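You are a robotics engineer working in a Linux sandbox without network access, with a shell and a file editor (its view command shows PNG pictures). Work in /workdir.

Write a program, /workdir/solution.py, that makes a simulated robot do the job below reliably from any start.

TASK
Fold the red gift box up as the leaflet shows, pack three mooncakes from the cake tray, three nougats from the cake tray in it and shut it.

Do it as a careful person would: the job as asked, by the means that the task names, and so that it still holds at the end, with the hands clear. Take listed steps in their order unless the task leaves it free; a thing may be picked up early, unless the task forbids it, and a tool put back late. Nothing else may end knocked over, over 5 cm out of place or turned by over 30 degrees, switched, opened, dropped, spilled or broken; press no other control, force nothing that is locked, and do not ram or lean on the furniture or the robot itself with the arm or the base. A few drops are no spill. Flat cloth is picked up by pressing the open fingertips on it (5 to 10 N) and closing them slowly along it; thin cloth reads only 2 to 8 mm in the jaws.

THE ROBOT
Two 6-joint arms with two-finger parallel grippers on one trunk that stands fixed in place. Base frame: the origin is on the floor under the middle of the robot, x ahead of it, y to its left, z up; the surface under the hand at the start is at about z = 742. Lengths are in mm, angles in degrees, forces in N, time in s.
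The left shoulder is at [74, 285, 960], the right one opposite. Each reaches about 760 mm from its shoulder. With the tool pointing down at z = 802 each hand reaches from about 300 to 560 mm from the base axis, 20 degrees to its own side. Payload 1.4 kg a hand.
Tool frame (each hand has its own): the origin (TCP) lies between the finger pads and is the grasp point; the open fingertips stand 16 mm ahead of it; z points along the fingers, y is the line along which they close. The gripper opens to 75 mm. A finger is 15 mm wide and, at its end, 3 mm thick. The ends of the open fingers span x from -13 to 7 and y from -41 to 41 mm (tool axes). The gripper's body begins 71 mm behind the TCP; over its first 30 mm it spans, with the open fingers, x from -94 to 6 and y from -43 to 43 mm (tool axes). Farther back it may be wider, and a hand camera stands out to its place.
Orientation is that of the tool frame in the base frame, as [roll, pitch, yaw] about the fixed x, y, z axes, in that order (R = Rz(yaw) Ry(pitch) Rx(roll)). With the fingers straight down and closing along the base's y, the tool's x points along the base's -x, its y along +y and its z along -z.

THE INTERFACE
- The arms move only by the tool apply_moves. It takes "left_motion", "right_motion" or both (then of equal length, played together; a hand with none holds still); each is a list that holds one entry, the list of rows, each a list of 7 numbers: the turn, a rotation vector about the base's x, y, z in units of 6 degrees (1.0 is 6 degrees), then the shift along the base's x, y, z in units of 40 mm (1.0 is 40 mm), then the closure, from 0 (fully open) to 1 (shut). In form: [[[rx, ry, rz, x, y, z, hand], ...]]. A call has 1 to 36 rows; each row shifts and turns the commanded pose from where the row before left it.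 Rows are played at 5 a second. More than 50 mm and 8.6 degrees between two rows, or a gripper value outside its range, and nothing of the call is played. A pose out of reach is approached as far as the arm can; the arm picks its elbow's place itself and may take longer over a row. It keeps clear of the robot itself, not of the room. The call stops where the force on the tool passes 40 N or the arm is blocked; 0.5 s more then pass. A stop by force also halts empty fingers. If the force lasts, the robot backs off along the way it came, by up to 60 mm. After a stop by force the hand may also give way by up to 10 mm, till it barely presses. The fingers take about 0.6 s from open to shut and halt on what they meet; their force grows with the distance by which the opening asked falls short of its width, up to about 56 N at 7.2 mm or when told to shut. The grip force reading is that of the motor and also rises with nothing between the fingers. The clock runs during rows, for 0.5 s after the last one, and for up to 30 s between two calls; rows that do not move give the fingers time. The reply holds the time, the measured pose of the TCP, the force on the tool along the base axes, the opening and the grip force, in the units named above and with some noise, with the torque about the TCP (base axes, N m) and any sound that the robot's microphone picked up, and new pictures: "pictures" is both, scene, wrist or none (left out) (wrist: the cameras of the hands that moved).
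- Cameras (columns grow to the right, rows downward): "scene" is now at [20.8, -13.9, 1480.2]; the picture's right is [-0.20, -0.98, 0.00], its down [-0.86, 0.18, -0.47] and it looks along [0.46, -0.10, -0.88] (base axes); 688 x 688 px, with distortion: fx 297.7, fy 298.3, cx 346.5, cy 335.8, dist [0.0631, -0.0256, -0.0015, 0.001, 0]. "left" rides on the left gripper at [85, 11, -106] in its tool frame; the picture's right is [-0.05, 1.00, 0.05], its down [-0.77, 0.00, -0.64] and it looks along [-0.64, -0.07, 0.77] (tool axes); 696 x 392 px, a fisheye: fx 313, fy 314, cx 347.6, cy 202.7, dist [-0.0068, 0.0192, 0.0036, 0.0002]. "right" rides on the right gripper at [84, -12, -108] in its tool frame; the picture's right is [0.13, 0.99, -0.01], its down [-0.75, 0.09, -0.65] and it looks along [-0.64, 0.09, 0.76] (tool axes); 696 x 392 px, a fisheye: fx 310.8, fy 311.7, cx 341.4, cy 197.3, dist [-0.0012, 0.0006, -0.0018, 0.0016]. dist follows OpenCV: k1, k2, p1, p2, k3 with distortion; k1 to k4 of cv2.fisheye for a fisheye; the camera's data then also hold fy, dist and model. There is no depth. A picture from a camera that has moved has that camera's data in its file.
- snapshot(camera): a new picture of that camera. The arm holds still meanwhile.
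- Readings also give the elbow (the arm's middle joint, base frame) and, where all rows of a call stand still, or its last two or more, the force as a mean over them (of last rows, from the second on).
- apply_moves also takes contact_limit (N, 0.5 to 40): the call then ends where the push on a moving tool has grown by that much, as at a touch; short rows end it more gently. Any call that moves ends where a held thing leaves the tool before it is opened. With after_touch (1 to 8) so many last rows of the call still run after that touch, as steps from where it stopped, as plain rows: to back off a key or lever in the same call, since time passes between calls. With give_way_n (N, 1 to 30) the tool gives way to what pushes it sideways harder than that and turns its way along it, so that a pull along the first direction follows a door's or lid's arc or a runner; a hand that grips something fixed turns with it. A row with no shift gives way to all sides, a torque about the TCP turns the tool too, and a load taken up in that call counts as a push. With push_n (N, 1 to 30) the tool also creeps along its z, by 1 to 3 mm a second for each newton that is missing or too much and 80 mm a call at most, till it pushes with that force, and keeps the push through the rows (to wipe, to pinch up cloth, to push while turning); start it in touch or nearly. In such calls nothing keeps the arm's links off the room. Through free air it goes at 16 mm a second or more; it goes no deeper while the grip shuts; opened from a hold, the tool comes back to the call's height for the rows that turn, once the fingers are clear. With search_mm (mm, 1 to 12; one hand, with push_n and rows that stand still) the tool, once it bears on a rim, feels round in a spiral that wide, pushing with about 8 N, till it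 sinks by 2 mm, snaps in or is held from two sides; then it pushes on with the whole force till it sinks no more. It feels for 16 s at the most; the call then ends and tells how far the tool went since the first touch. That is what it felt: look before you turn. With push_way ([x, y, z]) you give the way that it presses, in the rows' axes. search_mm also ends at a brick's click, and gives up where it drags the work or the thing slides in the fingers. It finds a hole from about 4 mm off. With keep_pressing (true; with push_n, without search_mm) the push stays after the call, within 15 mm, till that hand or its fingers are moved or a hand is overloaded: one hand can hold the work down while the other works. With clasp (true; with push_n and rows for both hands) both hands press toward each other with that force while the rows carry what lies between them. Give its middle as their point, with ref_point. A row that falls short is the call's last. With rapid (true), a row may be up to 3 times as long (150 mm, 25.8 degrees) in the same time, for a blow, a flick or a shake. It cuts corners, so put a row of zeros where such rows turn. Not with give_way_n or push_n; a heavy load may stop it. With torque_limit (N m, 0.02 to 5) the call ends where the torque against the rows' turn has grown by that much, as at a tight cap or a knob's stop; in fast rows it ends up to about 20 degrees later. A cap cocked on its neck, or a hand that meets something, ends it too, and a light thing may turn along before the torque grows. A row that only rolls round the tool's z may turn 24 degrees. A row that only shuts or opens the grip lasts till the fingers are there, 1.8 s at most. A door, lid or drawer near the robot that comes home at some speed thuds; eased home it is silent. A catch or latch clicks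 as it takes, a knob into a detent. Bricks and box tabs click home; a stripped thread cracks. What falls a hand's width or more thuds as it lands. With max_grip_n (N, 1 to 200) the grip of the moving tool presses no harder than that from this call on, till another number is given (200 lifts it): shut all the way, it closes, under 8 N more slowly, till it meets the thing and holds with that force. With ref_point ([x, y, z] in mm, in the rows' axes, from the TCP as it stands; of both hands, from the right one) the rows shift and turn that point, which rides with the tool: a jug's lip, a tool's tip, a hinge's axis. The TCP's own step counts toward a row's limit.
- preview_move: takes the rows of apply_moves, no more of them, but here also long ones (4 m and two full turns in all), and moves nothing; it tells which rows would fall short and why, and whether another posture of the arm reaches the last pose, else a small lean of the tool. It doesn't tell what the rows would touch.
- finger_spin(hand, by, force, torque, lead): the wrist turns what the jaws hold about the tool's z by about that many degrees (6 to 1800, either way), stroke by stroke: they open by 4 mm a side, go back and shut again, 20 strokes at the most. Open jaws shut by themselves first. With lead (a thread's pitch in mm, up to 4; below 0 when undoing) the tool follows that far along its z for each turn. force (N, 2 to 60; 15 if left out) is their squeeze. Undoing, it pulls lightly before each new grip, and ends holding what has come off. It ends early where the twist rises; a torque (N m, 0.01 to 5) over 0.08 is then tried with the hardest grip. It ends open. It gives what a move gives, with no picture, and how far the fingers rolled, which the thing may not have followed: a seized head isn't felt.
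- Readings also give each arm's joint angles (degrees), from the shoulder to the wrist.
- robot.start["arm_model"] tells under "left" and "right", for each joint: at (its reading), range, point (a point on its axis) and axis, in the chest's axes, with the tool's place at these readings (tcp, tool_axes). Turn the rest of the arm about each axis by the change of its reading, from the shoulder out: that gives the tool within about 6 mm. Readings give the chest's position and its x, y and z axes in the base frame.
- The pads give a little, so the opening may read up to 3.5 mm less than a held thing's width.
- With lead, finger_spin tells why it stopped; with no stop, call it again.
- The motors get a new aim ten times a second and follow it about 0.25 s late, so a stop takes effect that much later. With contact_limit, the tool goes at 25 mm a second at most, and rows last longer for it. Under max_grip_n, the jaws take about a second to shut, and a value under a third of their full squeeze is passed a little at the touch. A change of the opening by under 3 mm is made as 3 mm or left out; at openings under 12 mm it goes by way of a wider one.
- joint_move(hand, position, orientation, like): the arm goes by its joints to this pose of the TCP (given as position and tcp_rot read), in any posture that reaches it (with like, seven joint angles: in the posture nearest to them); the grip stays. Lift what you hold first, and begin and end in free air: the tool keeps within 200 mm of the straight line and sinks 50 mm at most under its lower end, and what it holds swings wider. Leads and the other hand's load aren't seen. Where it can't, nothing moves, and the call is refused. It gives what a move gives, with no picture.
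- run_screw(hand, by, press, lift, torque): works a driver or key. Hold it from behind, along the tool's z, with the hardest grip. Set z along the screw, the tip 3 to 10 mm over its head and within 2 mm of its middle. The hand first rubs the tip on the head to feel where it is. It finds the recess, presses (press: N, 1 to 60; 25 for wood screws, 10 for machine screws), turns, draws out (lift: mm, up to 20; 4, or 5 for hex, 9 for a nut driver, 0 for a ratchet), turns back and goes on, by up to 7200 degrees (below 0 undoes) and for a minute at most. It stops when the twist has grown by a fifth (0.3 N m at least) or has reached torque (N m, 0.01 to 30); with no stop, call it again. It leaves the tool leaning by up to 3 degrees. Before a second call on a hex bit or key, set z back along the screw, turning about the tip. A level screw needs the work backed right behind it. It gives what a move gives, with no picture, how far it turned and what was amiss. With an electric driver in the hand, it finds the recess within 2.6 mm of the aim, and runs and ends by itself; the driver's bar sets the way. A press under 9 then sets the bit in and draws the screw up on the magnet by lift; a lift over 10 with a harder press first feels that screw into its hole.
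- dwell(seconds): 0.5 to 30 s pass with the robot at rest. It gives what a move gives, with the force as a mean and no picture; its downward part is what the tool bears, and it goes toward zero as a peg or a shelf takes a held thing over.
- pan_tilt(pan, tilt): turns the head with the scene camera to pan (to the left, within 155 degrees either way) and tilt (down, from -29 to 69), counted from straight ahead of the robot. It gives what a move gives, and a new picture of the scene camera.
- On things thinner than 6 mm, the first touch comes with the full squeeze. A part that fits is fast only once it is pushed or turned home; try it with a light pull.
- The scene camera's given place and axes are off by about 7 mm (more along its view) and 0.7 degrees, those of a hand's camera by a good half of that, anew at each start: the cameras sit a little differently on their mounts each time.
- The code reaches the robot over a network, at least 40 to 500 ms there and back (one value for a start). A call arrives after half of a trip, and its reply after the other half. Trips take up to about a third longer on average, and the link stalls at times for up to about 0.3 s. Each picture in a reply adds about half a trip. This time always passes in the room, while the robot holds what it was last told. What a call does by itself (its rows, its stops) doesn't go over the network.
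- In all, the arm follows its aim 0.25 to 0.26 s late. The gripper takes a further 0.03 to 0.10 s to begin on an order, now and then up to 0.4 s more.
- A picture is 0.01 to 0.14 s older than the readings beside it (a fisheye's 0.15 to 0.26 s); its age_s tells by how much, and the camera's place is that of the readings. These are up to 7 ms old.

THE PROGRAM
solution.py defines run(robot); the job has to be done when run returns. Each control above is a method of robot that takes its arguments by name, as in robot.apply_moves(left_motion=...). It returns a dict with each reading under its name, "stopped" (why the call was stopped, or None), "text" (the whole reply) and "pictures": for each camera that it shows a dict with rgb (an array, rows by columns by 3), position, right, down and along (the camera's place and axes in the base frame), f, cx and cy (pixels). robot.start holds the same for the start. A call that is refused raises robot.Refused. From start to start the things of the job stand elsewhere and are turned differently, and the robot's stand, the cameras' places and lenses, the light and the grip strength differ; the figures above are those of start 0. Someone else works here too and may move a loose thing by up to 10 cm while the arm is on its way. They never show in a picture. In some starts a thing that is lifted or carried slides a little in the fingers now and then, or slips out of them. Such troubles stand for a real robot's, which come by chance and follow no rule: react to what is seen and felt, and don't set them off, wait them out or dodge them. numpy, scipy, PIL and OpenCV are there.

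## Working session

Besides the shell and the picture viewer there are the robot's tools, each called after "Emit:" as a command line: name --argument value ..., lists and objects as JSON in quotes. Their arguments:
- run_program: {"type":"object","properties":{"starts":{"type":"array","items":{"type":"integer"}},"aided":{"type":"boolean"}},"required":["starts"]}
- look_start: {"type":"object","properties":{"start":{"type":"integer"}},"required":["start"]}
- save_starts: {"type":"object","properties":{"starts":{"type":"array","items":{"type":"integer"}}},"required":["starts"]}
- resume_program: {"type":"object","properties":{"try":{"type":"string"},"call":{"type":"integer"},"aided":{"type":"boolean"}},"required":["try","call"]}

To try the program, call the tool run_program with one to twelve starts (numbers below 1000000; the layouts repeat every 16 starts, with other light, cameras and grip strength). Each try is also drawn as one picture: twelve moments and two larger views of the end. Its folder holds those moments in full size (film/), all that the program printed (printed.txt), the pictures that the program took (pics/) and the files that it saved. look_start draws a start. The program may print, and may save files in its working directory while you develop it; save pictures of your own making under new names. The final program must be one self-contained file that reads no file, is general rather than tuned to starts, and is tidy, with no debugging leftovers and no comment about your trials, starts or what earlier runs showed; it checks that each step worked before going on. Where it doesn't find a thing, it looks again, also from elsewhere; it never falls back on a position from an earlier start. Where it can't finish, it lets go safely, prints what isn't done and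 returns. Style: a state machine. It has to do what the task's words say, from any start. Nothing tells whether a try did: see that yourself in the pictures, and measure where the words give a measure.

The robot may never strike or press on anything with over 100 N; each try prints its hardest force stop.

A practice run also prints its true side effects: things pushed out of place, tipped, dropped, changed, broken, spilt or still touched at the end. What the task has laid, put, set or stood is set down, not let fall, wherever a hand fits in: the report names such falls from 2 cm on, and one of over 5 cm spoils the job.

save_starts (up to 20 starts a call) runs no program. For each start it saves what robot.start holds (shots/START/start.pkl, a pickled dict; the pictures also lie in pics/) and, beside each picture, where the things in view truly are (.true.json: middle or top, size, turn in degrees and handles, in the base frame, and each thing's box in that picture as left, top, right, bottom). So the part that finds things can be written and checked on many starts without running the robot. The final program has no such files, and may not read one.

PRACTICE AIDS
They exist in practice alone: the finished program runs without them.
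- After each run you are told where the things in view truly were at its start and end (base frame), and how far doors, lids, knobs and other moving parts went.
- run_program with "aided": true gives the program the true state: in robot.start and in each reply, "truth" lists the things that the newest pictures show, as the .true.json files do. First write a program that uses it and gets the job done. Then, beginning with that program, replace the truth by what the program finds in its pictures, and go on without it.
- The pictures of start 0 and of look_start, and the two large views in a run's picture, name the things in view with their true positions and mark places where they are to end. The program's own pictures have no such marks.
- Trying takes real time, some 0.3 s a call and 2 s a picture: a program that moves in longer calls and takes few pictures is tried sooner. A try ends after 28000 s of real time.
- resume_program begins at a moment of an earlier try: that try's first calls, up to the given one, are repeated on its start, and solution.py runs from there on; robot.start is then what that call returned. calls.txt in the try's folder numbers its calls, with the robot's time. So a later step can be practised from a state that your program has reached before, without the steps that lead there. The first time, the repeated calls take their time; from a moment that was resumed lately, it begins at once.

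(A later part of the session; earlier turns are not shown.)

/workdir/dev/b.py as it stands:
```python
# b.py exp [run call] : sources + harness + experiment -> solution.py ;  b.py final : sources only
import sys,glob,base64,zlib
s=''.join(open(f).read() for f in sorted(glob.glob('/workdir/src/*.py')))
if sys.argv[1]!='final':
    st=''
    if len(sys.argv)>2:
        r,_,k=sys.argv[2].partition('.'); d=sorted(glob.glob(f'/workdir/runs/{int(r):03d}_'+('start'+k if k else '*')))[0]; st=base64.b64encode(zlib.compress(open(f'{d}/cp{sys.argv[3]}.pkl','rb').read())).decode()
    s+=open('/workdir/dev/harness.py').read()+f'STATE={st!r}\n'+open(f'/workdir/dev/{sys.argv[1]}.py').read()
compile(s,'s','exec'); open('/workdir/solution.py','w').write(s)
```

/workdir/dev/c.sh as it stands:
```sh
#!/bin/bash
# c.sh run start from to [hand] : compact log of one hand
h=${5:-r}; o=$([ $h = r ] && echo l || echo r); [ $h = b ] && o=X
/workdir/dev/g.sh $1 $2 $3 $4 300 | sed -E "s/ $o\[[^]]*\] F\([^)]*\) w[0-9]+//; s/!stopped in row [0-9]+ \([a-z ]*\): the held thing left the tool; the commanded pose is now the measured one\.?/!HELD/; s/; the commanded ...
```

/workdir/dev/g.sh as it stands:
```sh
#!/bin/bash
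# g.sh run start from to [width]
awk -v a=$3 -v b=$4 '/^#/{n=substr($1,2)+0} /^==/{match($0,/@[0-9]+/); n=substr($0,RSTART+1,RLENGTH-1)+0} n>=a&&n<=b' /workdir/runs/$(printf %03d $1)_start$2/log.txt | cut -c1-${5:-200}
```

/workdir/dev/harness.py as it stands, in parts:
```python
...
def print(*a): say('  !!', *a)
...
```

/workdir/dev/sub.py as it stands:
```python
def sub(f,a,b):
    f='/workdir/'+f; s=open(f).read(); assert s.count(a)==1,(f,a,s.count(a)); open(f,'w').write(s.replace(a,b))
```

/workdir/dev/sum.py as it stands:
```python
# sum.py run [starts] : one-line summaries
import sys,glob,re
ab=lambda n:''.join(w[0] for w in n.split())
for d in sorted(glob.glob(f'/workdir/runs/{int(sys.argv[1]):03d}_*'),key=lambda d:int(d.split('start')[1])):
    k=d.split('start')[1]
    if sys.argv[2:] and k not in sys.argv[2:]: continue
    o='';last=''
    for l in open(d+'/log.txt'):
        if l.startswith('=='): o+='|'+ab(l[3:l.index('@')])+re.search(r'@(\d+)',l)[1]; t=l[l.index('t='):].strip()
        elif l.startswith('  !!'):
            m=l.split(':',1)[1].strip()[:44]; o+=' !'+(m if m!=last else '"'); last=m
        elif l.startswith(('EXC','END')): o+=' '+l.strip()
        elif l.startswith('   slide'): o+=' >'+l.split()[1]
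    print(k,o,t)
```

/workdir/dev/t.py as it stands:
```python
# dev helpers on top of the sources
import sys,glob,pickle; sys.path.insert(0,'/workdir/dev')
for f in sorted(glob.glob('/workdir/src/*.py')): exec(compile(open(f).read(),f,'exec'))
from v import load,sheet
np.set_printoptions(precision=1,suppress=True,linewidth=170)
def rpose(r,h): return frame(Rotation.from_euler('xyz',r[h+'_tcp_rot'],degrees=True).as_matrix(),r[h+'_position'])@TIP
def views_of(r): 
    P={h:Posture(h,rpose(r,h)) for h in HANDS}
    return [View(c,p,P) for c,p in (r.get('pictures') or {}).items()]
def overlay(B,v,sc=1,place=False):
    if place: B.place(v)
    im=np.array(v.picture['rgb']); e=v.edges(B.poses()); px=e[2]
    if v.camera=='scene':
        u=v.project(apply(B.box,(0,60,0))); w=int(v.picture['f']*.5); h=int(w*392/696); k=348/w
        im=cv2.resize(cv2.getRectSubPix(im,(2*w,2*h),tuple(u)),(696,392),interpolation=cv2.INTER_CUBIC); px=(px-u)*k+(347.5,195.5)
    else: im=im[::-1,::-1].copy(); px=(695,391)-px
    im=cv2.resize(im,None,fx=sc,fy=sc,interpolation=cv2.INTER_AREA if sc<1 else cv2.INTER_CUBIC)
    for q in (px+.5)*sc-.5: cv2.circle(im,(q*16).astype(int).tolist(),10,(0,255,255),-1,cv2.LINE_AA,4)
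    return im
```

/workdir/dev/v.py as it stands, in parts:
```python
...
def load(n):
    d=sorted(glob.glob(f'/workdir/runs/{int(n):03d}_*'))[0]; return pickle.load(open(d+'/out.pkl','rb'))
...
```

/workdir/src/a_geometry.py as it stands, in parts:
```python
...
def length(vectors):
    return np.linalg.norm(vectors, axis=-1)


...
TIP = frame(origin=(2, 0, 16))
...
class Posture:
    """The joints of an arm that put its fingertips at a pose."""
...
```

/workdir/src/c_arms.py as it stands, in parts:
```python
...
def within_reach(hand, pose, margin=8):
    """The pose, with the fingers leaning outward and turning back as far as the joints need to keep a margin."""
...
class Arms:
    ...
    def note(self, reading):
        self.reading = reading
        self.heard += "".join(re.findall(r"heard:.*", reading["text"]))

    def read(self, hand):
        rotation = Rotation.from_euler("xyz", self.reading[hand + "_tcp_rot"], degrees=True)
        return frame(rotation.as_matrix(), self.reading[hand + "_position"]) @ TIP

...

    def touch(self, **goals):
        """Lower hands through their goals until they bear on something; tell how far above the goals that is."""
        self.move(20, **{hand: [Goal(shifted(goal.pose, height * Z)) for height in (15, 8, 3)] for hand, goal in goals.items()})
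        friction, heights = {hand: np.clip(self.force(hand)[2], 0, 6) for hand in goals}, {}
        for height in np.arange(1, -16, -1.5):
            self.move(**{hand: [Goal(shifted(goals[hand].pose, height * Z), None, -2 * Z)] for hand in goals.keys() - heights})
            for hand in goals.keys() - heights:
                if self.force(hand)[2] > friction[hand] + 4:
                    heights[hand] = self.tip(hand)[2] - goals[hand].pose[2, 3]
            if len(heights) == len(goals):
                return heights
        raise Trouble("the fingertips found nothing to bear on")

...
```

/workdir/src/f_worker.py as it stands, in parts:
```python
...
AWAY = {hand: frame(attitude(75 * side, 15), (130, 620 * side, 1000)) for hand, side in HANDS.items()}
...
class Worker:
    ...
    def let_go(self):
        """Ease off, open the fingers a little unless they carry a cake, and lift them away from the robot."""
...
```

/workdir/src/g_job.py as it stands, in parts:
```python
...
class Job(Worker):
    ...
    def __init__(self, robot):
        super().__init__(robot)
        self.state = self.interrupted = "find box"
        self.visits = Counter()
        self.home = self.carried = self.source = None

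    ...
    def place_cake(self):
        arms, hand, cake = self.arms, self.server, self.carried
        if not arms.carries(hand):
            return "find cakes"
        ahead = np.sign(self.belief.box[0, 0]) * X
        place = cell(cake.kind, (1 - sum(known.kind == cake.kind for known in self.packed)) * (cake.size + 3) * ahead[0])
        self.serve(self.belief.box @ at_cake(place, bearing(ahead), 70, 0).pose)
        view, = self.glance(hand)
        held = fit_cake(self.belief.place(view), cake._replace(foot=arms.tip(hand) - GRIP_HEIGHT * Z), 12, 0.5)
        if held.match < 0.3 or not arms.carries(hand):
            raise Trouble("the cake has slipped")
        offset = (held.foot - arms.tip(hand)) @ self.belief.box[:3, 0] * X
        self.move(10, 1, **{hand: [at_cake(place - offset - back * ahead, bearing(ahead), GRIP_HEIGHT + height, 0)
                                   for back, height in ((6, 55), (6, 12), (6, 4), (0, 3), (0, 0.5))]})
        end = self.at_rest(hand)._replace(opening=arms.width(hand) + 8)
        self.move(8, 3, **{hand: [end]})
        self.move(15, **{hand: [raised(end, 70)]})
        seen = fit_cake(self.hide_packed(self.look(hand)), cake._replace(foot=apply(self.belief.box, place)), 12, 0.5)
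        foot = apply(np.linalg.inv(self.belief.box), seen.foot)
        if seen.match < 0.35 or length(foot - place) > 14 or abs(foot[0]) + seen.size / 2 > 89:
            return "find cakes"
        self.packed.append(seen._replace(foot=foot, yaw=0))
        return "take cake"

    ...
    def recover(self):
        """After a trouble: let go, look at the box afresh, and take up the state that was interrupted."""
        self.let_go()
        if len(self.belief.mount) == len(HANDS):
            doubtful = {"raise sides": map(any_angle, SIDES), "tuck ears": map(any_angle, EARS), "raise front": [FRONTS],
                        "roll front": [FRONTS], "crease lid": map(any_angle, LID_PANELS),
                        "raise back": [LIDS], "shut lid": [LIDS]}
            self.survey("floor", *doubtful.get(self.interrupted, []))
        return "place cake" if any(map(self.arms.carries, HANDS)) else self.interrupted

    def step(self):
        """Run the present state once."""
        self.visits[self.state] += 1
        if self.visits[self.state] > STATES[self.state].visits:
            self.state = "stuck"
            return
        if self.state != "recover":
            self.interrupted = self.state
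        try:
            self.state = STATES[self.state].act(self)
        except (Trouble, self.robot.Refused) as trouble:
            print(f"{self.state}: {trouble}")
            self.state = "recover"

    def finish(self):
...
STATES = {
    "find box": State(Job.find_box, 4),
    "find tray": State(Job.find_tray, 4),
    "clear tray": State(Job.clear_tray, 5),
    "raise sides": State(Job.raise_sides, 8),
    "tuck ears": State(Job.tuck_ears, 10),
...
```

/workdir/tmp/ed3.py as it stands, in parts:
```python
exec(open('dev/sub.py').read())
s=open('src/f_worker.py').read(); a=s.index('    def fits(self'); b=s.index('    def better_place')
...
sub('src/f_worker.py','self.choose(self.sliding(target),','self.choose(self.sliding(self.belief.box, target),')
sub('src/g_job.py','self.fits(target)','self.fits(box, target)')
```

```bash
cd /workdir && cat > /tmp/ed.py <<'E'
exec(open('dev/sub.py').read())
sub('src/g_job.py','''seen.match < 0.35 or length(foot - place) > 14 or abs(foot[0]) + seen.size / 2 > 89:''','''seen.match < 0.2 or length(foot - place) > 14 or abs(foot[0]) + seen.size / 2 > 89:''')
sub('src/g_job.py','seen._replace(foot=foot, yaw=0)','seen._replace(foot=place, yaw=0)')
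sub('src/c_arms.py','''    def touch(self, **goals):''','''    def escape(self, hand, pose):
        """Take a hand to a pose by its joints, which gets it out of a posture that rows cannot leave."""
        tool = pose @ np.linalg.inv(TIP)
        self.note(self.robot.joint_move(hand=hand, position=tool[:3, 3].tolist(),
                                        orientation=Rotation.from_matrix(tool[:3, :3]).as_euler("xyz", degrees=True).tolist(),
                                        like=np.insert(Posture(hand, pose).angles, 2, 0).tolist()))
        self.command[hand] = self.read(hand)

    def touch(self, **goals):''')
sub('src/g_job.py','''        self.let_go()
        if len(''','''        self.let_go()
        if self.setbacks > 1:
            for hand, pose in AWAY.items():
                self.arms.escape(hand, within_reach(hand, pose))
        if len(''')
sub('src/g_job.py','''        self.visits = Counter()
''','''        self.visits, self.setbacks = Counter(), 0
''')
sub('src/g_job.py','''            self.state = STATES[self.state].act(self)
''','''            self.state, self.setbacks = STATES[self.state].act(self), 0
''')
sub('src/g_job.py','''            self.state = "recover"
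''','''            self.state, self.setbacks = "recover", self.setbacks + 1
''')
E
python /tmp/ed.py; python dev/b.py full && timeout 570 python dev/fake.py 17 30 2>&1 | tail -5 | cut -c1-500
```

```text
17 cpu 87 |fb|ft|ct|rs|rs|te|te|te slide (400,0,19)|te slide (360,0,0)|rf|rf slide (440,-90,0)|cl slide (380,-30,0)|cl|cl|rb|fc......|sl|cb|cb|rt|rt END done|e
30 cpu 125 |fb|ft|ct|rs slide (420,150,165)|rs|te|te|te|te|rf|rf|cl|cl|cl slide (400,90,-165)|rb|fc......|sl|cb|rt|rt END done|e
```

Emit:
run_program --starts '[0,2,3,5,6,7]' --aided true

```text
start 0: the program ran to its end; ended at 1171 s after 491 calls; force stops 0; side effects: gift tray was pushed out of place; picture: runs/096_start0/film.png
truly, at the start (base frame, mm): red gift box middle [425.0, 126.0, 744.0], turned -20.0 degrees; mooncake middle [471.0, -344.0, 756.0], turned 10.0 degrees; red gift box inside top [425.0, 128.0, 745.0], turned -20.0 degrees; mooncake middle [358.0, -272.0, 756.0], turned 133.0 degrees; mooncake middle [450.0, -170.0, 756.0], turned 145.0 degrees; nougat middle [388.0, -363.0, 756.0], turned 123.0 degrees; nougat middle [361.0, -186.0, 756.0], turned -17.0 degrees; nougat middle [459.0, -262.0, 756.0], turned 31.0 degrees; red gift box left front ear middle [265.0, 66.0, 744.0], turned to -0.0 degrees (shut 90.0, open 0.0); cake tray middle [414.0, -260.0, 749.0], turned -167.0 degrees; red gift box wall top middle [375.0, -8.0, 744.0], turned to -0.0 degrees (shut 90.0, open 0.0); red gift box inner wall middle [364.0, -35.0, 744.0], turned to -0.0 degrees (shut 90.0, open 0.0); red gift box front wall middle [385.0, 20.0, 744.0], turned to -0.0 degrees (shut 90.0, open 0.0); red gift box left side middle [305.0, 171.0, 744.0], turned to 0.0 degrees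 (shut 90.0, open 0.0); red gift box right front ear middle [505.0, -24.0, 744.0], turned to 0.0 degrees (shut 90.0, open 0.0); red gift box left back ear middle [344.0, 276.0, 744.0], turned to 0.0 degrees (shut 90.0, open 0.0)
truly, at the end (base frame, mm): red gift box middle [450.0, -62.0, 744.0], turned 4.0 degrees; mooncake middle [476.0, -431.0, 756.0], turned 12.0 degrees; red gift box inside top [449.0, -60.0, 745.0], turned 4.0 degrees; mooncake middle [361.0, -362.0, 756.0], turned 134.0 degrees; mooncake middle [452.0, -257.0, 756.0], turned 147.0 degrees; nougat middle [394.0, -451.0, 756.0], turned 124.0 degrees; nougat middle [363.0, -275.0, 756.0], turned -15.0 degrees; nougat middle [463.0, -349.0, 756.0], turned 32.0 degrees
truly, parts that move: red gift box left front ear turns from 90 (shut) to 0 (open) degrees: -0 at the start, -0 to 137.4 on the way, 89.6 at the end; red gift box wall top turns from 90 (shut) to 0 (open) degrees: -0 at the start, -0.2 to 83.9 on the way, 83.8 at the end; red gift box inner wall turns from 90 (shut) to 0 (open) degrees: -0 at the start, -0.6 to 111.6 on the way, 95.3 at the end; red gift box front wall turns from 90 (shut) to 0 (open) degrees: -0 at the start, -0 to 94.3 on the way, 89.5 at the end; red gift box left side turns from 90 (shut) to 0 (open) degrees: 0 at the start, 0 to 133.1 on the way, 88.9 at the end; red gift box right front ear turns from 90 (shut) to 0 (open) degrees: 0 at the start, -0.5 to 152.1 on the way, 89.6 at the end; red gift box left back ear turns from 90 (shut) to 0 (open) degrees: 0 at the start, 0 to 141.8 on the way, 82.7 at the end; red gift box back wall turns from 90 (shut) to 0 (open) degrees: -0 at the start, -0.1 to -0 on the way, -0 at the end

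start 2: the program ran to its end; ended at 1999 s after 902 calls; force stops 1, the hardest at 40 N; side effects: none; picture: runs/096_start2/film.png
truly, at the start (base frame, mm): red gift box middle [455.0, 239.0, 738.0], turned 15.0 degrees; mooncake middle [534.0, -30.0, 751.0], turned 173.0 degrees; red gift box inside top [455.0, 241.0, 740.0], turned 15.0 degrees; mooncake middle [472.0, -66.0, 751.0], turned 29.0 degrees; mooncake middle [390.0, -114.0, 751.0], turned 65.0 degrees; nougat middle [563.0, -131.0, 752.0], turned -143.0 degrees; nougat middle [435.0, -199.0, 752.0], turned -169.0 degrees; nougat middle [496.0, -143.0, 752.0], turned -146.0 degrees; red gift box left side middle [332.0, 206.0, 738.0], turned to 0.0 degrees (shut 90.0, open 0.0); red gift box left front ear middle [361.0, 98.0, 738.0], turned to -0.0 degrees (shut 90.0, open 0.0); red gift box left back ear middle [303.0, 315.0, 738.0], turned to 0.0 degrees (shut 90.0, open 0.0); red gift box front wall middle [485.0, 130.0, 738.0], turned to -0.0 degrees (shut 90.0, open 0.0); red gift box wall top middle [492.0, 101.0, 738.0], turned to -0.0 degrees (shut 90.0, open 0.0); red gift box back wall middle [426.0, 349.0, 738.0], turned to -0.0 degrees (shut 90.0, open 0.0); red gift box inner wall middle [500.0, 73.0, 738.0], turned to -0.0 degrees (shut 90.0, open 0.0); red gift box right side middle [579.0, 273.0, 738.0], turned to 0.0 degrees (shut 90.0, open 0.0)
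truly, at the end (base frame, mm): red gift box middle [441.0, 160.0, 738.0], turned -8.0 degrees; mooncake middle [501.0, 187.0, 749.0], turned 167.0 degrees; red gift box inside top [442.0, 162.0, 740.0], turned -8.0 degrees; mooncake middle [448.0, 198.0, 749.0], turned 173.0 degrees; mooncake middle [380.0, 204.0, 749.0], turned 87.0 degrees; nougat middle [481.0, 114.0, 750.0], turned 166.0 degrees; nougat middle [435.0, 121.0, 750.0], turned -97.0 degrees; nougat middle [389.0, 125.0, 750.0], turned -94.0 degrees; red gift box left lid wing middle [357.0, 257.0, 857.0], turned to 88.1 degrees (shut 90.0, open 0.0)
truly, parts that move: red gift box left side turns from 90 (shut) to 0 (open) degrees: 0 at the start, 0 to 137.8 on the way, 89.5 at the end; red gift box left front ear turns from 90 (shut) to 0 (open) degrees: -0 at the start, -6.6 to 142.8 on the way, 89.6 at the end; red gift box left back ear turns from 90 (shut) to 0 (open) degrees: 0 at the start, -6.6 to 152.5 on the way, 88.6 at the end; red gift box front wall turns from 90 (shut) to 0 (open) degrees: -0 at the start, -0 to 93.1 on the way, 89.5 at the end; red gift box wall top turns from 90 (shut) to 0 (open) degrees: -0 at the start, -0.3 to 81.4 on the way, 80.5 at the end; red gift box back wall turns from 90 (shut) to 0 (open) degrees: -0 at the start, -0.1 to 90.1 on the way, 48.2 at the end; red gift box inner wall turns from 90 (shut) to 0 (open) degrees: -0 at the start, -0.3 to 122.4 on the way, 98.6 at the end; red gift box right side turns from 90 (shut) to 0 (open) degrees: 0 at the start, 0 to 132.9 on the way, 89.5 at the end

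start 3: the program ran to its end; ended at 2093 s after 981 calls; force stops 3, the hardest at 40 N; side effects: none; picture: runs/096_start3/film.png
truly, at the start (base frame, mm): red gift box middle [457.0, 242.0, 741.0], turned 30.0 degrees; mooncake middle [629.0, -216.0, 753.0], turned -156.0 degrees; red gift box inside top [457.0, 244.0, 743.0], turned 30.0 degrees; mooncake middle [628.0, -144.0, 753.0], turned -178.0 degrees; mooncake middle [621.0, -47.0, 753.0], turned 128.0 degrees; nougat middle [542.0, -139.0, 753.0], turned 7.0 degrees; nougat middle [548.0, -207.0, 753.0], turned -143.0 degrees; nougat middle [541.0, -35.0, 753.0], turned 8.0 degrees; red gift box left side middle [347.0, 177.0, 741.0], turned to 0.0 degrees (shut 90.0, open 0.0); red gift box left front ear middle [404.0, 80.0, 741.0], turned to -0.0 degrees (shut 90.0, open 0.0); red gift box left back ear middle [290.0, 275.0, 741.0], turned to 0.0 degrees (shut 90.0, open 0.0); red gift box front wall middle [515.0, 144.0, 741.0], turned to -0.0 degrees (shut 90.0, open 0.0); red gift box wall top middle [530.0, 119.0, 741.0], turned to -0.0 degrees (shut 90.0, open 0.0); red gift box inner wall middle [545.0, 93.0, 741.0], turned to 0.0 degrees (shut 90.0, open 0.0); red gift box back wall middle [400.0, 340.0, 741.0], turned to -0.0 degrees (shut 90.0, open 0.0); red gift box left lid wing middle [242.0, 377.0, 741.0], turned to 0.0 degrees (shut 90.0, open 0.0)
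truly, at the end (base frame, mm): red gift box middle [463.0, 138.0, 741.0], turned -7.0 degrees
truly, parts that move: red gift box left side turns from 90 (shut) to 0 (open) degrees: 0 at the start, 0 to 134.3 on the way, 89.5 at the end; red gift box left front ear turns from 90 (shut) to 0 (open) degrees: -0 at the start, -0.3 to 143 on the way, 89.6 at the end; red gift box left back ear turns from 90 (shut) to 0 (open) degrees: 0 at the start, -0.3 to 142.1 on the way, 89.4 at the end; red gift box front wall turns from 90 (shut) to 0 (open) degrees: -0 at the start, -0 to 93.6 on the way, 89.6 at the end; red gift box wall top turns from 90 (shut) to 0 (open) degrees: -0 at the start, -0.3 to 80.4 on the way, 80 at the end; red gift box inner wall turns from 90 (shut) to 0 (open) degrees: 0 at the start, -0.2 to 122.4 on the way, 99.1 at the end; red gift box back wall turns from 90 (shut) to 0 (open) degrees: -0 at the start, -0.1 to 87.5 on the way, 87.2 at the end; red gift box left lid wing turns from 90 (shut) to 0 (open) degrees: 0 at the start, -0.1 to 152.2 on the way, 88.1 at the end

start 5: the program ran to its end; ended at 1800 s after 766 calls; force stops 1, the hardest at 45 N; side effects: gift tray was pushed out of place; picture: runs/096_start5/film.png
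truly, at the start (base frame, mm): red gift box middle [379.0, 260.0, 747.0], turned 18.0 degrees; mooncake middle [483.0, -72.0, 759.0], turned -155.0 degrees; red gift box inside top [379.0, 262.0, 748.0], turned 18.0 degrees; mooncake middle [331.0, -15.0, 759.0], turned -87.0 degrees; mooncake middle [392.0, 13.0, 759.0], turned -72.0 degrees; nougat middle [346.0, -89.0, 759.0], turned -74.0 degrees; nougat middle [420.0, -83.0, 759.0], turned -156.0 degrees; nougat middle [488.0, 0.0, 759.0], turned -15.0 degrees; red gift box front wall middle [415.0, 153.0, 747.0], turned to -0.0 degrees (shut 90.0, open 0.0); red gift box left front ear middle [293.0, 114.0, 747.0], turned to -0.0 degrees (shut 90.0, open 0.0); red gift box left side middle [258.0, 220.0, 747.0], turned to 0.0 degrees (shut 90.0, open 0.0); cake tray middle [414.0, -50.0, 751.0], turned 96.0 degrees; red gift box wall top middle [424.0, 124.0, 747.0], turned to -0.0 degrees (shut 90.0, open 0.0); red gift box inner wall middle [433.0, 97.0, 747.0], turned to -0.0 degrees (shut 90.0, open 0.0); red gift box back wall middle [344.0, 368.0, 747.0], turned to -0.0 degrees (shut 90.0, open 0.0); red gift box left back ear middle [223.0, 327.0, 747.0], turned to 0.0 degrees (shut 90.0, open 0.0)
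truly, at the end (base frame, mm): red gift box middle [400.0, -40.0, 747.0], turned 32.0 degrees; mooncake middle [444.0, -17.0, 758.0], turned -148.0 degrees; red gift box inside top [399.0, -39.0, 748.0], turned 32.0 degrees; mooncake middle [399.0, -44.0, 758.0], turned -58.0 degrees; mooncake middle [358.0, -70.0, 758.0], turned 32.0 degrees; nougat middle [474.0, -55.0, 758.0], turned 32.0 degrees; nougat middle [432.0, -81.0, 758.0], turned -148.0 degrees; nougat middle [381.0, -113.0, 758.0], turned 32.0 degrees
truly, parts that move: red gift box front wall turns from 90 (shut) to 0 (open) degrees: -0 at the start, -0 to 93.6 on the way, 89.5 at the end; red gift box left front ear turns from 90 (shut) to 0 (open) degrees: -0 at the start, -1.2 to 139.5 on the way, 89.6 at the end; red gift box left side turns from 90 (shut) to 0 (open) degrees: 0 at the start, 0 to 134.9 on the way, 89 at the end; red gift box wall top turns from 90 (shut) to 0 (open) degrees: -0 at the start, -0.3 to 87.3 on the way, 85.5 at the end; red gift box inner wall turns from 90 (shut) to 0 (open) degrees: -0 at the start, -0.2 to 122.1 on the way, 93.7 at the end; red gift box back wall turns from 90 (shut) to 0 (open) degrees: -0 at the start, -0.1 to 26 on the way, 9.4 at the end; red gift box left back ear turns from 90 (shut) to 0 (open) degrees: 0 at the start, -1.2 to 141.7 on the way, 83.3 at the end; red gift box lid flap turns from 90 (shut) to 0 (open) degrees: -0 at the start, -0 to 145.3 on the way, 91.3 at the end

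start 6: the program ran to its end; ended at 2239 s after 860 calls; force stops 0; side effects: none; picture: runs/096_start6/film.png
truly, at the start (base frame, mm): red gift box middle [367.0, 220.0, 734.0], turned -1.0 degrees; mooncake middle [359.0, -197.0, 746.0], turned 176.0 degrees; red gift box inside top [367.0, 221.0, 735.0], turned -1.0 degrees; mooncake middle [436.0, -98.0, 746.0], turned 90.0 degrees; mooncake middle [449.0, -197.0, 746.0], turned -92.0 degrees; nougat middle [523.0, -215.0, 747.0], turned -173.0 degrees; nougat middle [347.0, -113.0, 747.0], turned -169.0 degrees; nougat middle [534.0, -131.0, 747.0], turned -40.0 degrees; red gift box front wall middle [365.0, 106.0, 734.0], turned to -0.0 degrees (shut 90.0, open 0.0); red gift box wall top middle [364.0, 76.0, 734.0], turned to -0.0 degrees (shut 90.0, open 0.0); red gift box inner wall middle [364.0, 47.0, 734.0], turned to -0.0 degrees (shut 90.0, open 0.0); red gift box left front ear middle [237.0, 109.0, 734.0], turned to -0.0 degrees (shut 90.0, open 0.0); red gift box right front ear middle [493.0, 105.0, 734.0], turned to 0.0 degrees (shut 90.0, open 0.0); red gift box left side middle [239.0, 222.0, 734.0], turned to 0.0 degrees (shut 90.0, open 0.0); red gift box right side middle [495.0, 217.0, 734.0], turned to 0.0 degrees (shut 90.0, open 0.0); red gift box back wall middle [369.0, 333.0, 734.0], turned to -0.0 degrees (shut 90.0, open 0.0)
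truly, at the end (base frame, mm): red gift box middle [395.0, 83.0, 734.0], turned -12.0 degrees; mooncake middle [447.0, 109.0, 745.0], turned -104.0 degrees; red gift box inside top [395.0, 85.0, 735.0], turned -12.0 degrees; mooncake middle [400.0, 120.0, 745.0], turned -11.0 degrees; mooncake middle [350.0, 129.0, 745.0], turned -99.0 degrees; nougat middle [439.0, 35.0, 746.0], turned -15.0 degrees; nougat middle [390.0, 50.0, 746.0], turned -103.0 degrees; nougat middle [340.0, 58.0, 746.0], turned 170.0 degrees
truly, parts that move: red gift box front wall turns from 90 (shut) to 0 (open) degrees: -0 at the start, -0 to 94.1 on the way, 89.6 at the end; red gift box wall top turns from 90 (shut) to 0 (open) degrees: -0 at the start, -0.5 to 80.3 on the way, 79.4 at the end; red gift box inner wall turns from 90 (shut) to 0 (open) degrees: -0 at the start, -1.4 to 118.3 on the way, 99.7 at the end; red gift box left front ear turns from 90 (shut) to 0 (open) degrees: -0 at the start, -3.4 to 132.3 on the way, 89.6 at the end; red gift box right front ear turns from 90 (shut) to 0 (open) degrees: 0 at the start, -4.7 to 149 on the way, 89.6 at the end; red gift box left side turns from 90 (shut) to 0 (open) degrees: 0 at the start, 0 to 136.2 on the way, 89.5 at the end; red gift box right side turns from 90 (shut) to 0 (open) degrees: 0 at the start, 0 to 136.9 on the way, 89.5 at the end; red gift box back wall turns from 90 (shut) to 0 (open) degrees: -0 at the start, -0.6 to 87.6 on the way, 47.7 at the end

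start 7: the program ran to its end; ended at 1399 s after 673 calls; force stops 2, the hardest at 40 N; side effects: none; picture: runs/096_start7/film.png
truly, at the start (base frame, mm): red gift box middle [498.0, 117.0, 735.0], turned 17.0 degrees; mooncake middle [427.0, -273.0, 748.0], turned 32.0 degrees; red gift box inside top [498.0, 119.0, 736.0], turned 17.0 degrees; mooncake middle [536.0, -274.0, 748.0], turned 154.0 degrees; mooncake middle [471.0, -342.0, 748.0], turned 57.0 degrees; nougat middle [334.0, -332.0, 748.0], turned -15.0 degrees; nougat middle [482.0, -217.0, 748.0], turned -35.0 degrees; nougat middle [392.0, -404.0, 748.0], turned -10.0 degrees; red gift box left side middle [376.0, 79.0, 735.0], turned to 0.0 degrees (shut 90.0, open 0.0); red gift box left front ear middle [409.0, -28.0, 735.0], turned to -0.0 degrees (shut 90.0, open 0.0); red gift box left back ear middle [343.0, 187.0, 735.0], turned to 0.0 degrees (shut 90.0, open 0.0); cake tray middle [434.0, -308.0, 740.0], turned -51.0 degrees; red gift box front wall middle [532.0, 9.0, 735.0], turned to -0.0 degrees (shut 90.0, open 0.0); red gift box left lid wing middle [319.0, 297.0, 735.0], turned to 0.0 degrees (shut 90.0, open 0.0); red gift box wall top middle [541.0, -19.0, 735.0], turned to -0.0 degrees (shut 90.0, open 0.0); red gift box back wall middle [465.0, 226.0, 735.0], turned to -0.0 degrees (shut 90.0, open 0.0)
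truly, at the end (base frame, mm): 
truly, parts that move: red gift box left side turns from 90 (shut) to 0 (open) degrees: 0 at the start, 0 to 136.1 on the way, 89.5 at the end; red gift box left front ear turns from 90 (shut) to 0 (open) degrees: -0 at the start, -3.2 to 138.9 on the way, 89.6 at the end; red gift box left back ear turns from 90 (shut) to 0 (open) degrees: 0 at the start, -3.1 to 140.7 on the way, 89.7 at the end; red gift box front wall turns from 90 (shut) to 0 (open) degrees: -0 at the start, -0 to 92.5 on the way, 89.5 at the end; red gift box left lid wing turns from 90 (shut) to 0 (open) degrees: 0 at the start, 0 to 158.1 on the way, 88.1 at the end; red gift box wall top turns from 90 (shut) to 0 (open) degrees: -0 at the start, -0.3 to 80.8 on the way, 80.6 at the end; red gift box back wall turns from 90 (shut) to 0 (open) degrees: -0 at the start, -0.5 to 90.2 on the way, 90.2 at the end; red gift box lid turns from 90 (shut) to 0 (open) degrees: -0 at the start, -7.3 to 92.2 on the way, 92.2 at the end
```

```bash
cd /workdir; python dev/sum.py 96 2>&1 | sed -E 's/\|(tc|pc)[0-9]+/./g' | cut -c1-1100
```

```text
0 |fb27|ft30|ct43 >(420,30,-21)|rs88|rs120|te140|te160|te180|te199|rf231|rf280 >(340,-90,-21)|cl322|cl339|cl356|cl373|cl391|cl407|cl424|cl441|cl459 >(480,-60,15)|cl490 END stuck !crease lid, raise back, find cakes, take cak|e491 t=1171 cpu=165
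2 |fb27|ft30|ct48 >(400,-30,15)|rs93 >(440,0,34)|rs136|rs166 >(440,90,37)|rs213|te234|te255|te276 >(380,-30,0)|te312|rf344 >(360,-30,0)|rf389 !stopped in row 3 (right hand): the force on |rf430|r437|rf480 >(420,-30,11)|cl529|cl559|cl591|cl622 >(400,-30,-15)|rb662|fc665........... !stopped in row 6 (right hand): the held thin.|r779|fc782..|sl835 !the box does not look as expected|cb846 !"|r853 !"|r862 !"|r871|r880|cb883|rt899|rt901 END done|e902 t=1999 cpu=208
3 |fb27|ft30|ct48 >(480,30,31) !stopped in row 5 (left hand): the force on t|rs80|r87|rs123 !stopped in row 3 (right hand): the force on |rs135|r142|rs171|te192|te213|te233 >(440,0,0) >(440,0,10) >(440,0,11) !the hands have no room for this|te273|r280 >(440,0,10) >(440,0,11) >(440,0,11) !"|te318|r325 >(440,0,11) >(440,0,11) >(440,0,11) !"|te367|r374 >(440,0,11)|te406 >(440,30,8)|rf452 >(440,0,-15)|rf509 >(480,-30,15) >(460,-60,9) !stopped in row 9 (left hand): the force on t|cl564|r572|cl606|cl643|cl675|cl707 >(440,-30,-15)|rb748|fc751..... !stopped in row 1 (right hand): the held thin.|r814|fc817 !the fingers did not close on the cake.|r833........|sl947|cb958|cb961|rt978|rt980 END done|e981 t=2093 cpu=265
5 |fb26|ft29|ct48 >(460,0,17)|rs92 >(380,0,20)|rs138|te160|te180|te200|te220 >(380,0,-15)|rf269|rf313 >(420,-90,-1)|cl351|cl378|cl406|cl439 >(400,30,2)|rb479|fc482............ !stopped in row 2 (left hand): the force on t|sl623 !the box does not look as expected|r630 !"|r639 !"|r648 !"|r657 !"|r666 !"|r675 !"|r684 !"|r693 !"|r702 !"|r711 !"|r720 !"|r729 !"|r738 !"|r747 !"|r756 !"|r765 END stuck !shut lid, clear box, return tray|e766 t=1799 cpu=179
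6 |fb27|ft30|ct47 >(380,0,0) >(380,0,-2) !a hand fell short of its goal|rs85|r92|rs118|rs148|rs175|te194|te214|te233|te253|rf283|rf313|rf341|rf386 >(380,-60,-3)|cl426|cl455 >(320,-90,-15)|cl497|cl524|cl554|cl571|cl604|cl637 >(380,30,-11)|rb674|fc677............|sl825|cb836|cb839|rt857|rt859 END done|e860 t=2239 cpu=309
7 |fb27|ft30|ct48|rs80 >(420,0,17)|rs124|te146|te167|te187 >(380,0,-0)|te223|rf257|rf297 >(440,-120,15) !stopped in row 4 (left hand): the force on t|cl333|r340 !"|cl354|r361|cl396|cl425|cl459 >(400,-30,-15)|rb500|fc503............|sl650|cb653|rt670|rt672 END done|e673 t=1399 cpu=162
```

View /workdir/runs/096_start7/film.png

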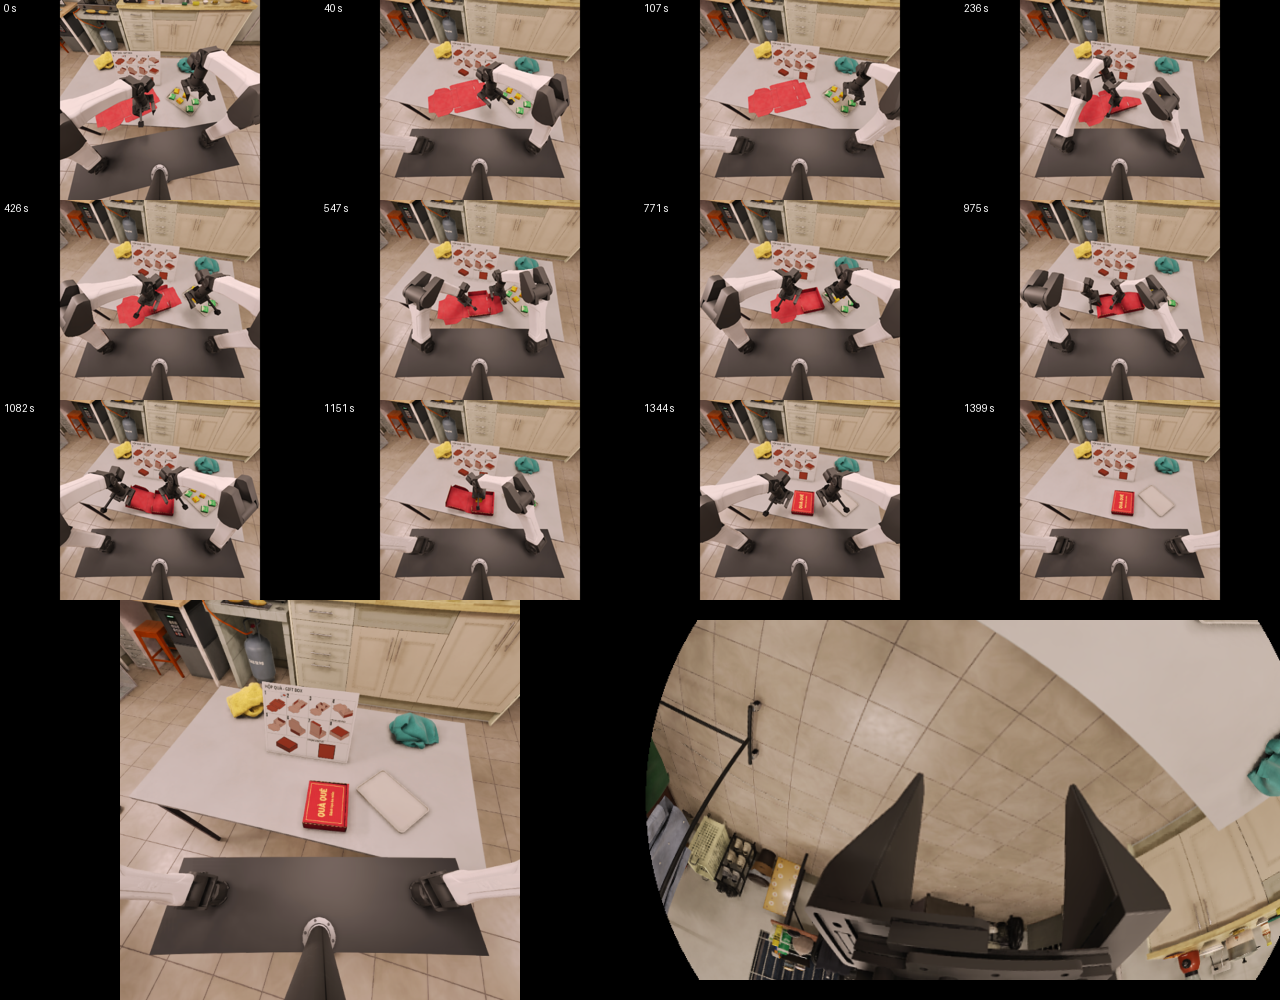

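```bash
cd /workdir && bash dev/c.sh 96 7 613 653 b | cut -c1-140 | grep -v -E "^#[0-9]+ [lr]\[[^]]*\] F\([^)]*\) w0$"; echo; bash dev/c.sh 96 6 788 830 b | cut -c1-140
```

```text
#613 r[-56 -26 6] F(-2 -1 -0) w60
#614 r[-57 -27 74] F(1 -1 -2) w60
   cake n (10,-0,0) 53 0.61 e(14,-13,-9)
== place cake @615 t=1286 cpu=149
#616 l[-25 300 95] F(-1 0 1) w0 r[-0 -80 68] F(-5 -2 2) w0
   ways l(-25,-90)43 r(0,0,0)26
#625 l[-25 268 53] F(-1 0 -3) w0 r[-2 -84 51] F(-1 -1 16) w0
#626 l[-26 173 152] F(2 1 -1) w0 r[-1 -84 51] F(2 0 14) w0 lid=6
#627 l[-25 117 172] F(-6 1 -1) w0 r[-2 -84 51] F(2 0 14) w0 lid=8
#628 l[-26 65 177] F(-5 2 -1) w0 r[-2 -84 51] F(2 1 14) w0 lid=11
#629 l[-24 30 168] F(-4 4 0) w0 r[-2 -84 51] F(2 -0 16) w0 lid=27
#630 l[-24 4 151] F(-6 5 0) w0 r[-2 -84 51] F(4 -0 15) w0 lid=40
#631 l[-24 -16 129] F(-1 2 2) w0 r[-2 -84 51] F(-0 -0 14) w0 lid=54 llw=87
#634 l[-25 -26 114] F(-5 5 2) w0 lf=89 lid=61
#635 l[-24 -32 103] F(-4 5 5) w0 B(401,-29,-6) lf=95 lid=67
#636 l[-24 -37 90] F(-5 6 4) w0 lf=104 lid=73
#637 l[-24 -41 78] F(-2 4 2) w0 lf=106 lid=79 llw=88
#638 r[-2 -100 98] F(2 1 -2) w0 lf=97
#639 l[-24 -43 65] F(-1 1 2) w0 lid=85 lf=94
#640 l[-24 -45 56] F(-2 2 1) w0 lid=89 lf=91
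#641 l[-24 -44 53] F(0 -1 1) w0 lid=90 lf=90
#642 l[-23 -42 51] F(-0 0 3) w0 lid=91 lf=89
#643 l[-22 -40 48] F(3 -4 6) w0 lid=92 lf=88 ls=90
#647 l[-112 145 158] F(3 -1 0) w75 r[-67 -171 158] F(0 0 -0) w75 lbe=90 bw=90
#650 rs=90
   sv 0.99 (408,-45,-9)e(7,-16,0,-3) wt=91(81) iw=90(98) bw=90 lid=90(92) lf=79(88)
== shut lid @650 t=1344 cpu=153
#651 l[-375 615 266] F(1 -3 -3) w75 r[-189 -610 264] F(-1 2 -2) w75
   tray (435,-368,125)(188,281) 0.85 e(-13,-16) 
== clear box @653 t=1354 cpu=155

#789 r[-49 -27 6] F(-1 1 -1) w49
#790 r[-48 -26 6] F(-1 -2 0) w57
#791 r[-48 -27 74] F(2 3 -2) w57
   cake n (11,8,0) 50 0.47 e(4,17,4)
== place cake @792 t=2080 cpu=294
#793 l[-24 296 101] F(-0 0 1) w0 r[-1 -81 70] F(-1 -1 1) w0 lid=-1
   ways l(-25,-90)43 r(0,0,0)26
#796 r[-0 -81 58] F(-0 0 1) w0
#797 r[0 -83 54] F(4 0 1) w0
#798 r[0 -83 54] F(-2 -2 5) w0
#799 r[-0 -84 51] F(2 0 18) w0
#800 l[-25 265 59] F(3 2 -2) w0 r[-0 -83 51] F(-2 -3 17) w0 lid=0
#801 l[-25 171 151] F(2 1 -1) w0 r[-0 -83 51] F(-1 -2 15) w0 lid=6 lfe=91
#802 l[-24 117 171] F(-0 2 -2) w0 r[-0 -83 51] F(-3 -4 16) w0 lid=7
#803 l[-24 65 176] F(-4 2 -0) w0 r[-0 -83 51] F(-2 -2 17) w0 lid=10
#804 l[-23 30 167] F(-3 3 0) w0 r[-0 -83 51] F(-0 -2 17) w0 lid=26
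#805 l[-24 3 151] F(-3 2 1) w0 r[-0 -83 51] F(1 -2 17) w0 lid=40
#806 l[-24 -18 128] F(-3 4 0) w0 r[-0 -83 51] F(0 -2 16) w0 lid=54 llw=87
#808 r[0 -72 48] F(-0 -0 1) w0 lfe=90
#809 l[-25 -28 112] F(-4 4 1) w0 lf=92 lid=63
#810 l[-25 -33 103] F(-2 4 6) w0 lf=97 lid=67
#811 l[-25 -38 89] F(1 2 4) w0 lf=106 lid=74
#812 l[-25 -41 77] F(-4 4 3) w0 lf=108 lid=80 llw=88
#813 r[-0 -100 98] F(2 1 -2) w0 B(377,4,-12) lf=96
#814 l[-24 -44 64] F(-3 2 1) w0 lid=86 lf=94
#815 l[-25 -45 56] F(-1 1 2) w0 lid=90 lf=91
#816 l[-25 -45 54] F(2 -2 1) w0 lid=91 lf=90
#817 l[-24 -41 50] F(0 -0 5) w0 lid=92 lf=88 ls=90
#818 l[-24 -39 49] F(-1 0 8) w0
#819 l[-25 -48 86] F(-1 -1 -3) w0
#822 l[-108 143 158] F(2 -1 1) w75 r[-55 -169 156] F(2 -0 0) w75 lbe=90 bw=88
#825 rs=90
   sv 0.97 (375,14,-10)e(-2,10,3,2) wt=91(80) iw=90(99) bw=88 lid=91 lf=79(88) llw=101(88)
== shut lid @825 t=2143 cpu=298
#826 l[-345 554 263] F(-0 -2 -1) w75 r[-130 -666 263] F(-0 1 0) w75
   tray (446,-324,85)(196,287) 0.72 e(5,8) 
#829 l[-346 554 264] F(1 2 1) w75 r[-1 -107 70] F(1 0 1) w71
   ways r(0,80,0)42
```

```bash
cd /workdir && bash dev/c.sh 96 6 830 840 r | cut -c1-170; echo; bash dev/c.sh 96 2 816 847 b | cut -c1-150; echo;  bash dev/c.sh 96 3 938 961 r | cut -c1-150; python dev/p.py 96.6 825:r 830:r 836:r 834:s -s 0.7
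```

```text
#831 r[-0 -107 22] F(-3 -1 2) w71
#832 r[1 -26 21] F(2 2 -2) w71 B(394,83,-12) iw=100 wt=79 lbe=87 bw=48 lid=53 lf=82
#833 r[-61 -173 158] F(-2 -2 -1) w74 B(395,83,-12) lid=56
   sv 0.83 (389,95,-10)e(-6,12,3,2) wt=91(79) iw=90(100) bw=89(48) lid=91(56) llw=101(88)
== clear box @836 t=2176 cpu=300
#837 r[-129 -749 263] F(1 -1 1) w74
   tray (446,-321,85)(197,286) 0.74 e(5,11) 
== clear box @839 t=2186 cpu=302
#840 r[27 -412 149] F(-3 1 -0) w74
   tray (443,-329,85)(189,282) 0.86 e(2,3) 

#816 l[-0 -18 130] F(-6 3 0) w0 r[-40 -84 53] F(2 -1 17) w0 lid=53 llw=87
#818 r[-40 -72 49] F(-2 -1 2) w0 lf=82
#819 l[-0 -28 114] F(-5 5 3) w0 lid=61 lf=94
#820 l[-0 -33 104] F(5 0 6) w0 lid=66 lf=99
#821 l[-0 -38 90] F(-7 5 4) w0 lf=108 lid=73
#822 l[-0 -42 79] F(-7 5 1) w0 B(411,-39,-8) lf=111 lid=78 llw=88
#823 r[-39 -100 97] F(-1 -0 -1) w0 lid=79 lf=97
#824 l[-0 -44 66] F(-2 2 1) w0 lid=84 lf=94
#825 l[-0 -46 57] F(-4 4 1) w0 lid=88 lf=92
#826 l[-0 -44 54] F(-4 2 2) w0 lid=90 lf=90
#827 l[-0 -41 50] F(4 -3 2) w0 lid=92 lf=88 rs=90
#828 l[-0 -39 47] F(3 -1 9) w0
#829 l[0 -47 86] F(1 -1 -0) w0
#832 l[-112 146 158] F(2 -2 0) w75 r[-67 -170 157] F(2 -0 0) w75 lbe=90 bw=90
#835 ls=90
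   sv 1.00 (403,-36,-8)e(-8,3,2,0) wt=90(81) bw=89 lid=90(92) lf=78(88)
== shut lid @835 t=1848 cpu=195
#836 l[-360 611 260] F(-0 -2 -2) w75 r[-188 -616 259] F(0 -2 1) w75
   tray (482,-355,118)(198,269) 0.77 e(-3,2) 
#839 l[-361 612 260] F(1 0 1) w75 r[-0 -105 70] F(0 -0 2) w72
   ways r(0,200,0)42
#841 r[-1 -107 22] F(1 -1 2) w72
#842 r[-0 95 20] F(2 2 -2) w72 B(441,160,-8) iw=99 wt=80 bw=48 lid=52
#843 l[-114 145 158] F(-3 -1 -1) w75 r[-67 -169 159] F(-2 -3 -0) w75 lid=53 bw=47
#844 lf=80 lbe=89
   sv 0.70 (432,165,-8)e(-9,5,2,0) wt=91(80) iw=90(99) bw=89(47) lid=91(53)
  !! clear box: the box does not look as expected
== clear box @846 t=1883 cpu=197
#847 l[-116 143 157] F(1 1 1) w75 r[-68 -171 159] F(-3 -2 -2) w75

#938 lid=91 lf=89
#939 lid=92 lf=88 rs=90
#941 lid=91
#944 r[-71 -168 156] F(2 1 0) w75 lbe=90 bw=88
#947 ls=90
   sv 0.98 (450,-33,-6)e(11,8,-1,1) wt=90(80) iw=90(99) bw=89 lid=90 lf=79(88) rfe=89(77) rbe=124(89)
== shut lid @947 t=2001 cpu=254
#948 r[-254 -617 260] F(-0 2 -1) w75
   tray (533,-355,-2)(202,273) 0.65 e(18,8) 
#951 r[-1 -105 70] F(-2 1 1) w72
   ways r(0,180,0)42
#953 r[0 -106 21] F(-0 -1 2) w72
#954 r[-0 73 19] F(-1 1 -0) w72 B(463,138,-7) lf=91 lid=88 bw=87 lbe=89
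#955 r[-73 -168 156] F(-3 -2 -0) w75
   sv 0.98 (471,149,-6)e(8,11,-1,1) wt=90(80) iw=90(99) lf=79(91) rfe=89(77) rbe=124(89)
== clear box @958 t=2035 cpu=256
#959 r[-264 -798 259] F(0 3 -2) w75
   tray (531,-360,-2)(201,276) 0.65 e(16,3) 
== clear box @961 t=2044 cpu=258
```

View /workdir/tmp/a.png

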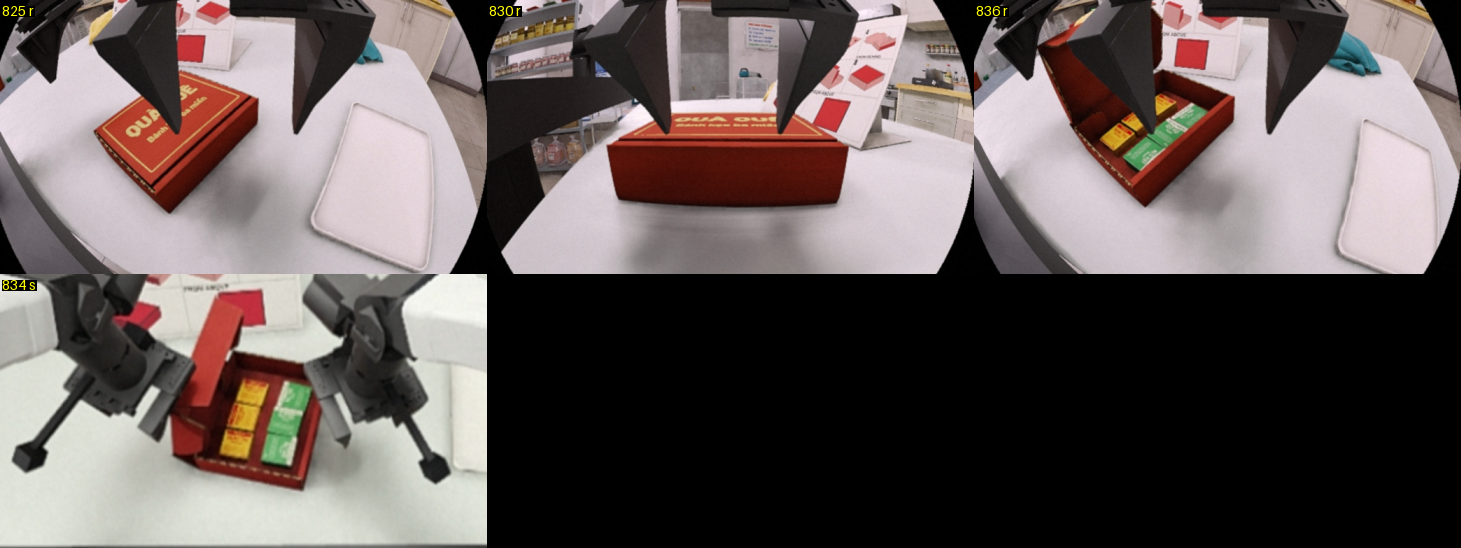

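```bash
cd /workdir && grep -h -o -E "^#[0-9]+|heard:[^!]*" runs/096_start{2,6,7}/log.txt | grep -B1 heard | grep -v "^--" | paste - - | cut -c1-100; python - <<'E'
import pickle
for k,a,b in ((6,819,834),(2,829,844),(3,941,957)):
    for e in pickle.load(open(f'/workdir/runs/096_start{k}/out2.pkl','rb')):
        if a<=e['n']<=b:
            T={t['name'].replace('red gift box ',''):t for t in e['r'].get('truth') or []}
            print(e['n'],'%.0f'%e['r']['time_s'],*[T[n]['now'] if n in T else '-' for n in ('back wall','lid','lid flap','front wall')],end=' | ')
    print()
E
```

```text
#474	heard: click, click wt=81 iw=99 ls=89
#380	heard: click, click wt=80 iw=100 ls=89
#291	heard: click, click wt=81 iw=100 ls=89
819 2134 - 91.5 88.1 89.6 | 820 2138 - 91.5 88.1 89.6 | 821 2138 - 91.5 88.1 89.6 | 822 2143 87.6 - 88.1 89.6 | 823 2143 87.6 - 88.1 89.6 | 824 2143 87.6 - 88.1 89.6 | 825 2143 87.6 91.5 88.1 89.6 | 826 2152 - - - - | 827 2154 - - - - | 828 2154 - - - - | 829 2164 87.6 91.5 88.1 89.6 | 830 2164 87.6 91.5 88.1 89.6 | 831 2166 87.6 91.5 88.1 89.6 | 832 2170 48.4 53.2 82.3 89.6 | 833 2176 47.7 55.6 82.2 89.6 | 834 2176 47.7 55.6 82.2 89.6 | 
829 1839 - 92.2 88.0 89.5 | 830 1843 - 92.2 88.0 89.5 | 831 1843 - 92.2 88.0 89.5 | 832 1848 90.1 - 88.0 89.5 | 833 1848 90.1 - 88.0 89.5 | 834 1848 90.1 - 88.0 89.5 | 835 1848 90.1 92.2 - 89.5 | 836 1857 - - - - | 837 1859 - - - - | 838 1859 - - - - | 839 1868 90.1 92.2 - 89.5 | 840 1868 90.1 92.2 - 89.5 | 841 1870 90.1 92.2 - 89.5 | 842 1876 47.6 52.4 - 89.5 | 843 1883 47.3 53.3 - 89.5 | 844 1883 47.3 53.3 79.7 89.5 | 
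941 1992 - 91.3 88.3 89.6 | 942 1996 - 91.3 88.3 89.6 | 943 1996 - 91.3 88.3 89.6 | 944 2001 87.5 - 88.3 89.6 | 945 2001 87.5 - 88.3 89.6 | 946 2001 87.5 - 88.3 89.6 | 947 2001 87.5 91.3 88.3 89.6 | 948 2010 - - - - | 949 2011 - - - - | 950 2011 - - - - | 951 2020 87.5 91.3 88.3 89.6 | 952 2020 87.5 91.3 88.3 89.6 | 953 2022 87.5 91.3 88.3 89.6 | 954 2028 87.2 87.5 90.8 89.6 | 955 2035 87.2 87.5 90.8 89.6 | 956 2035 87.2 87.5 90.8 89.6 | 957 2035 87.2 87.5 90.8 89.6 | 
```

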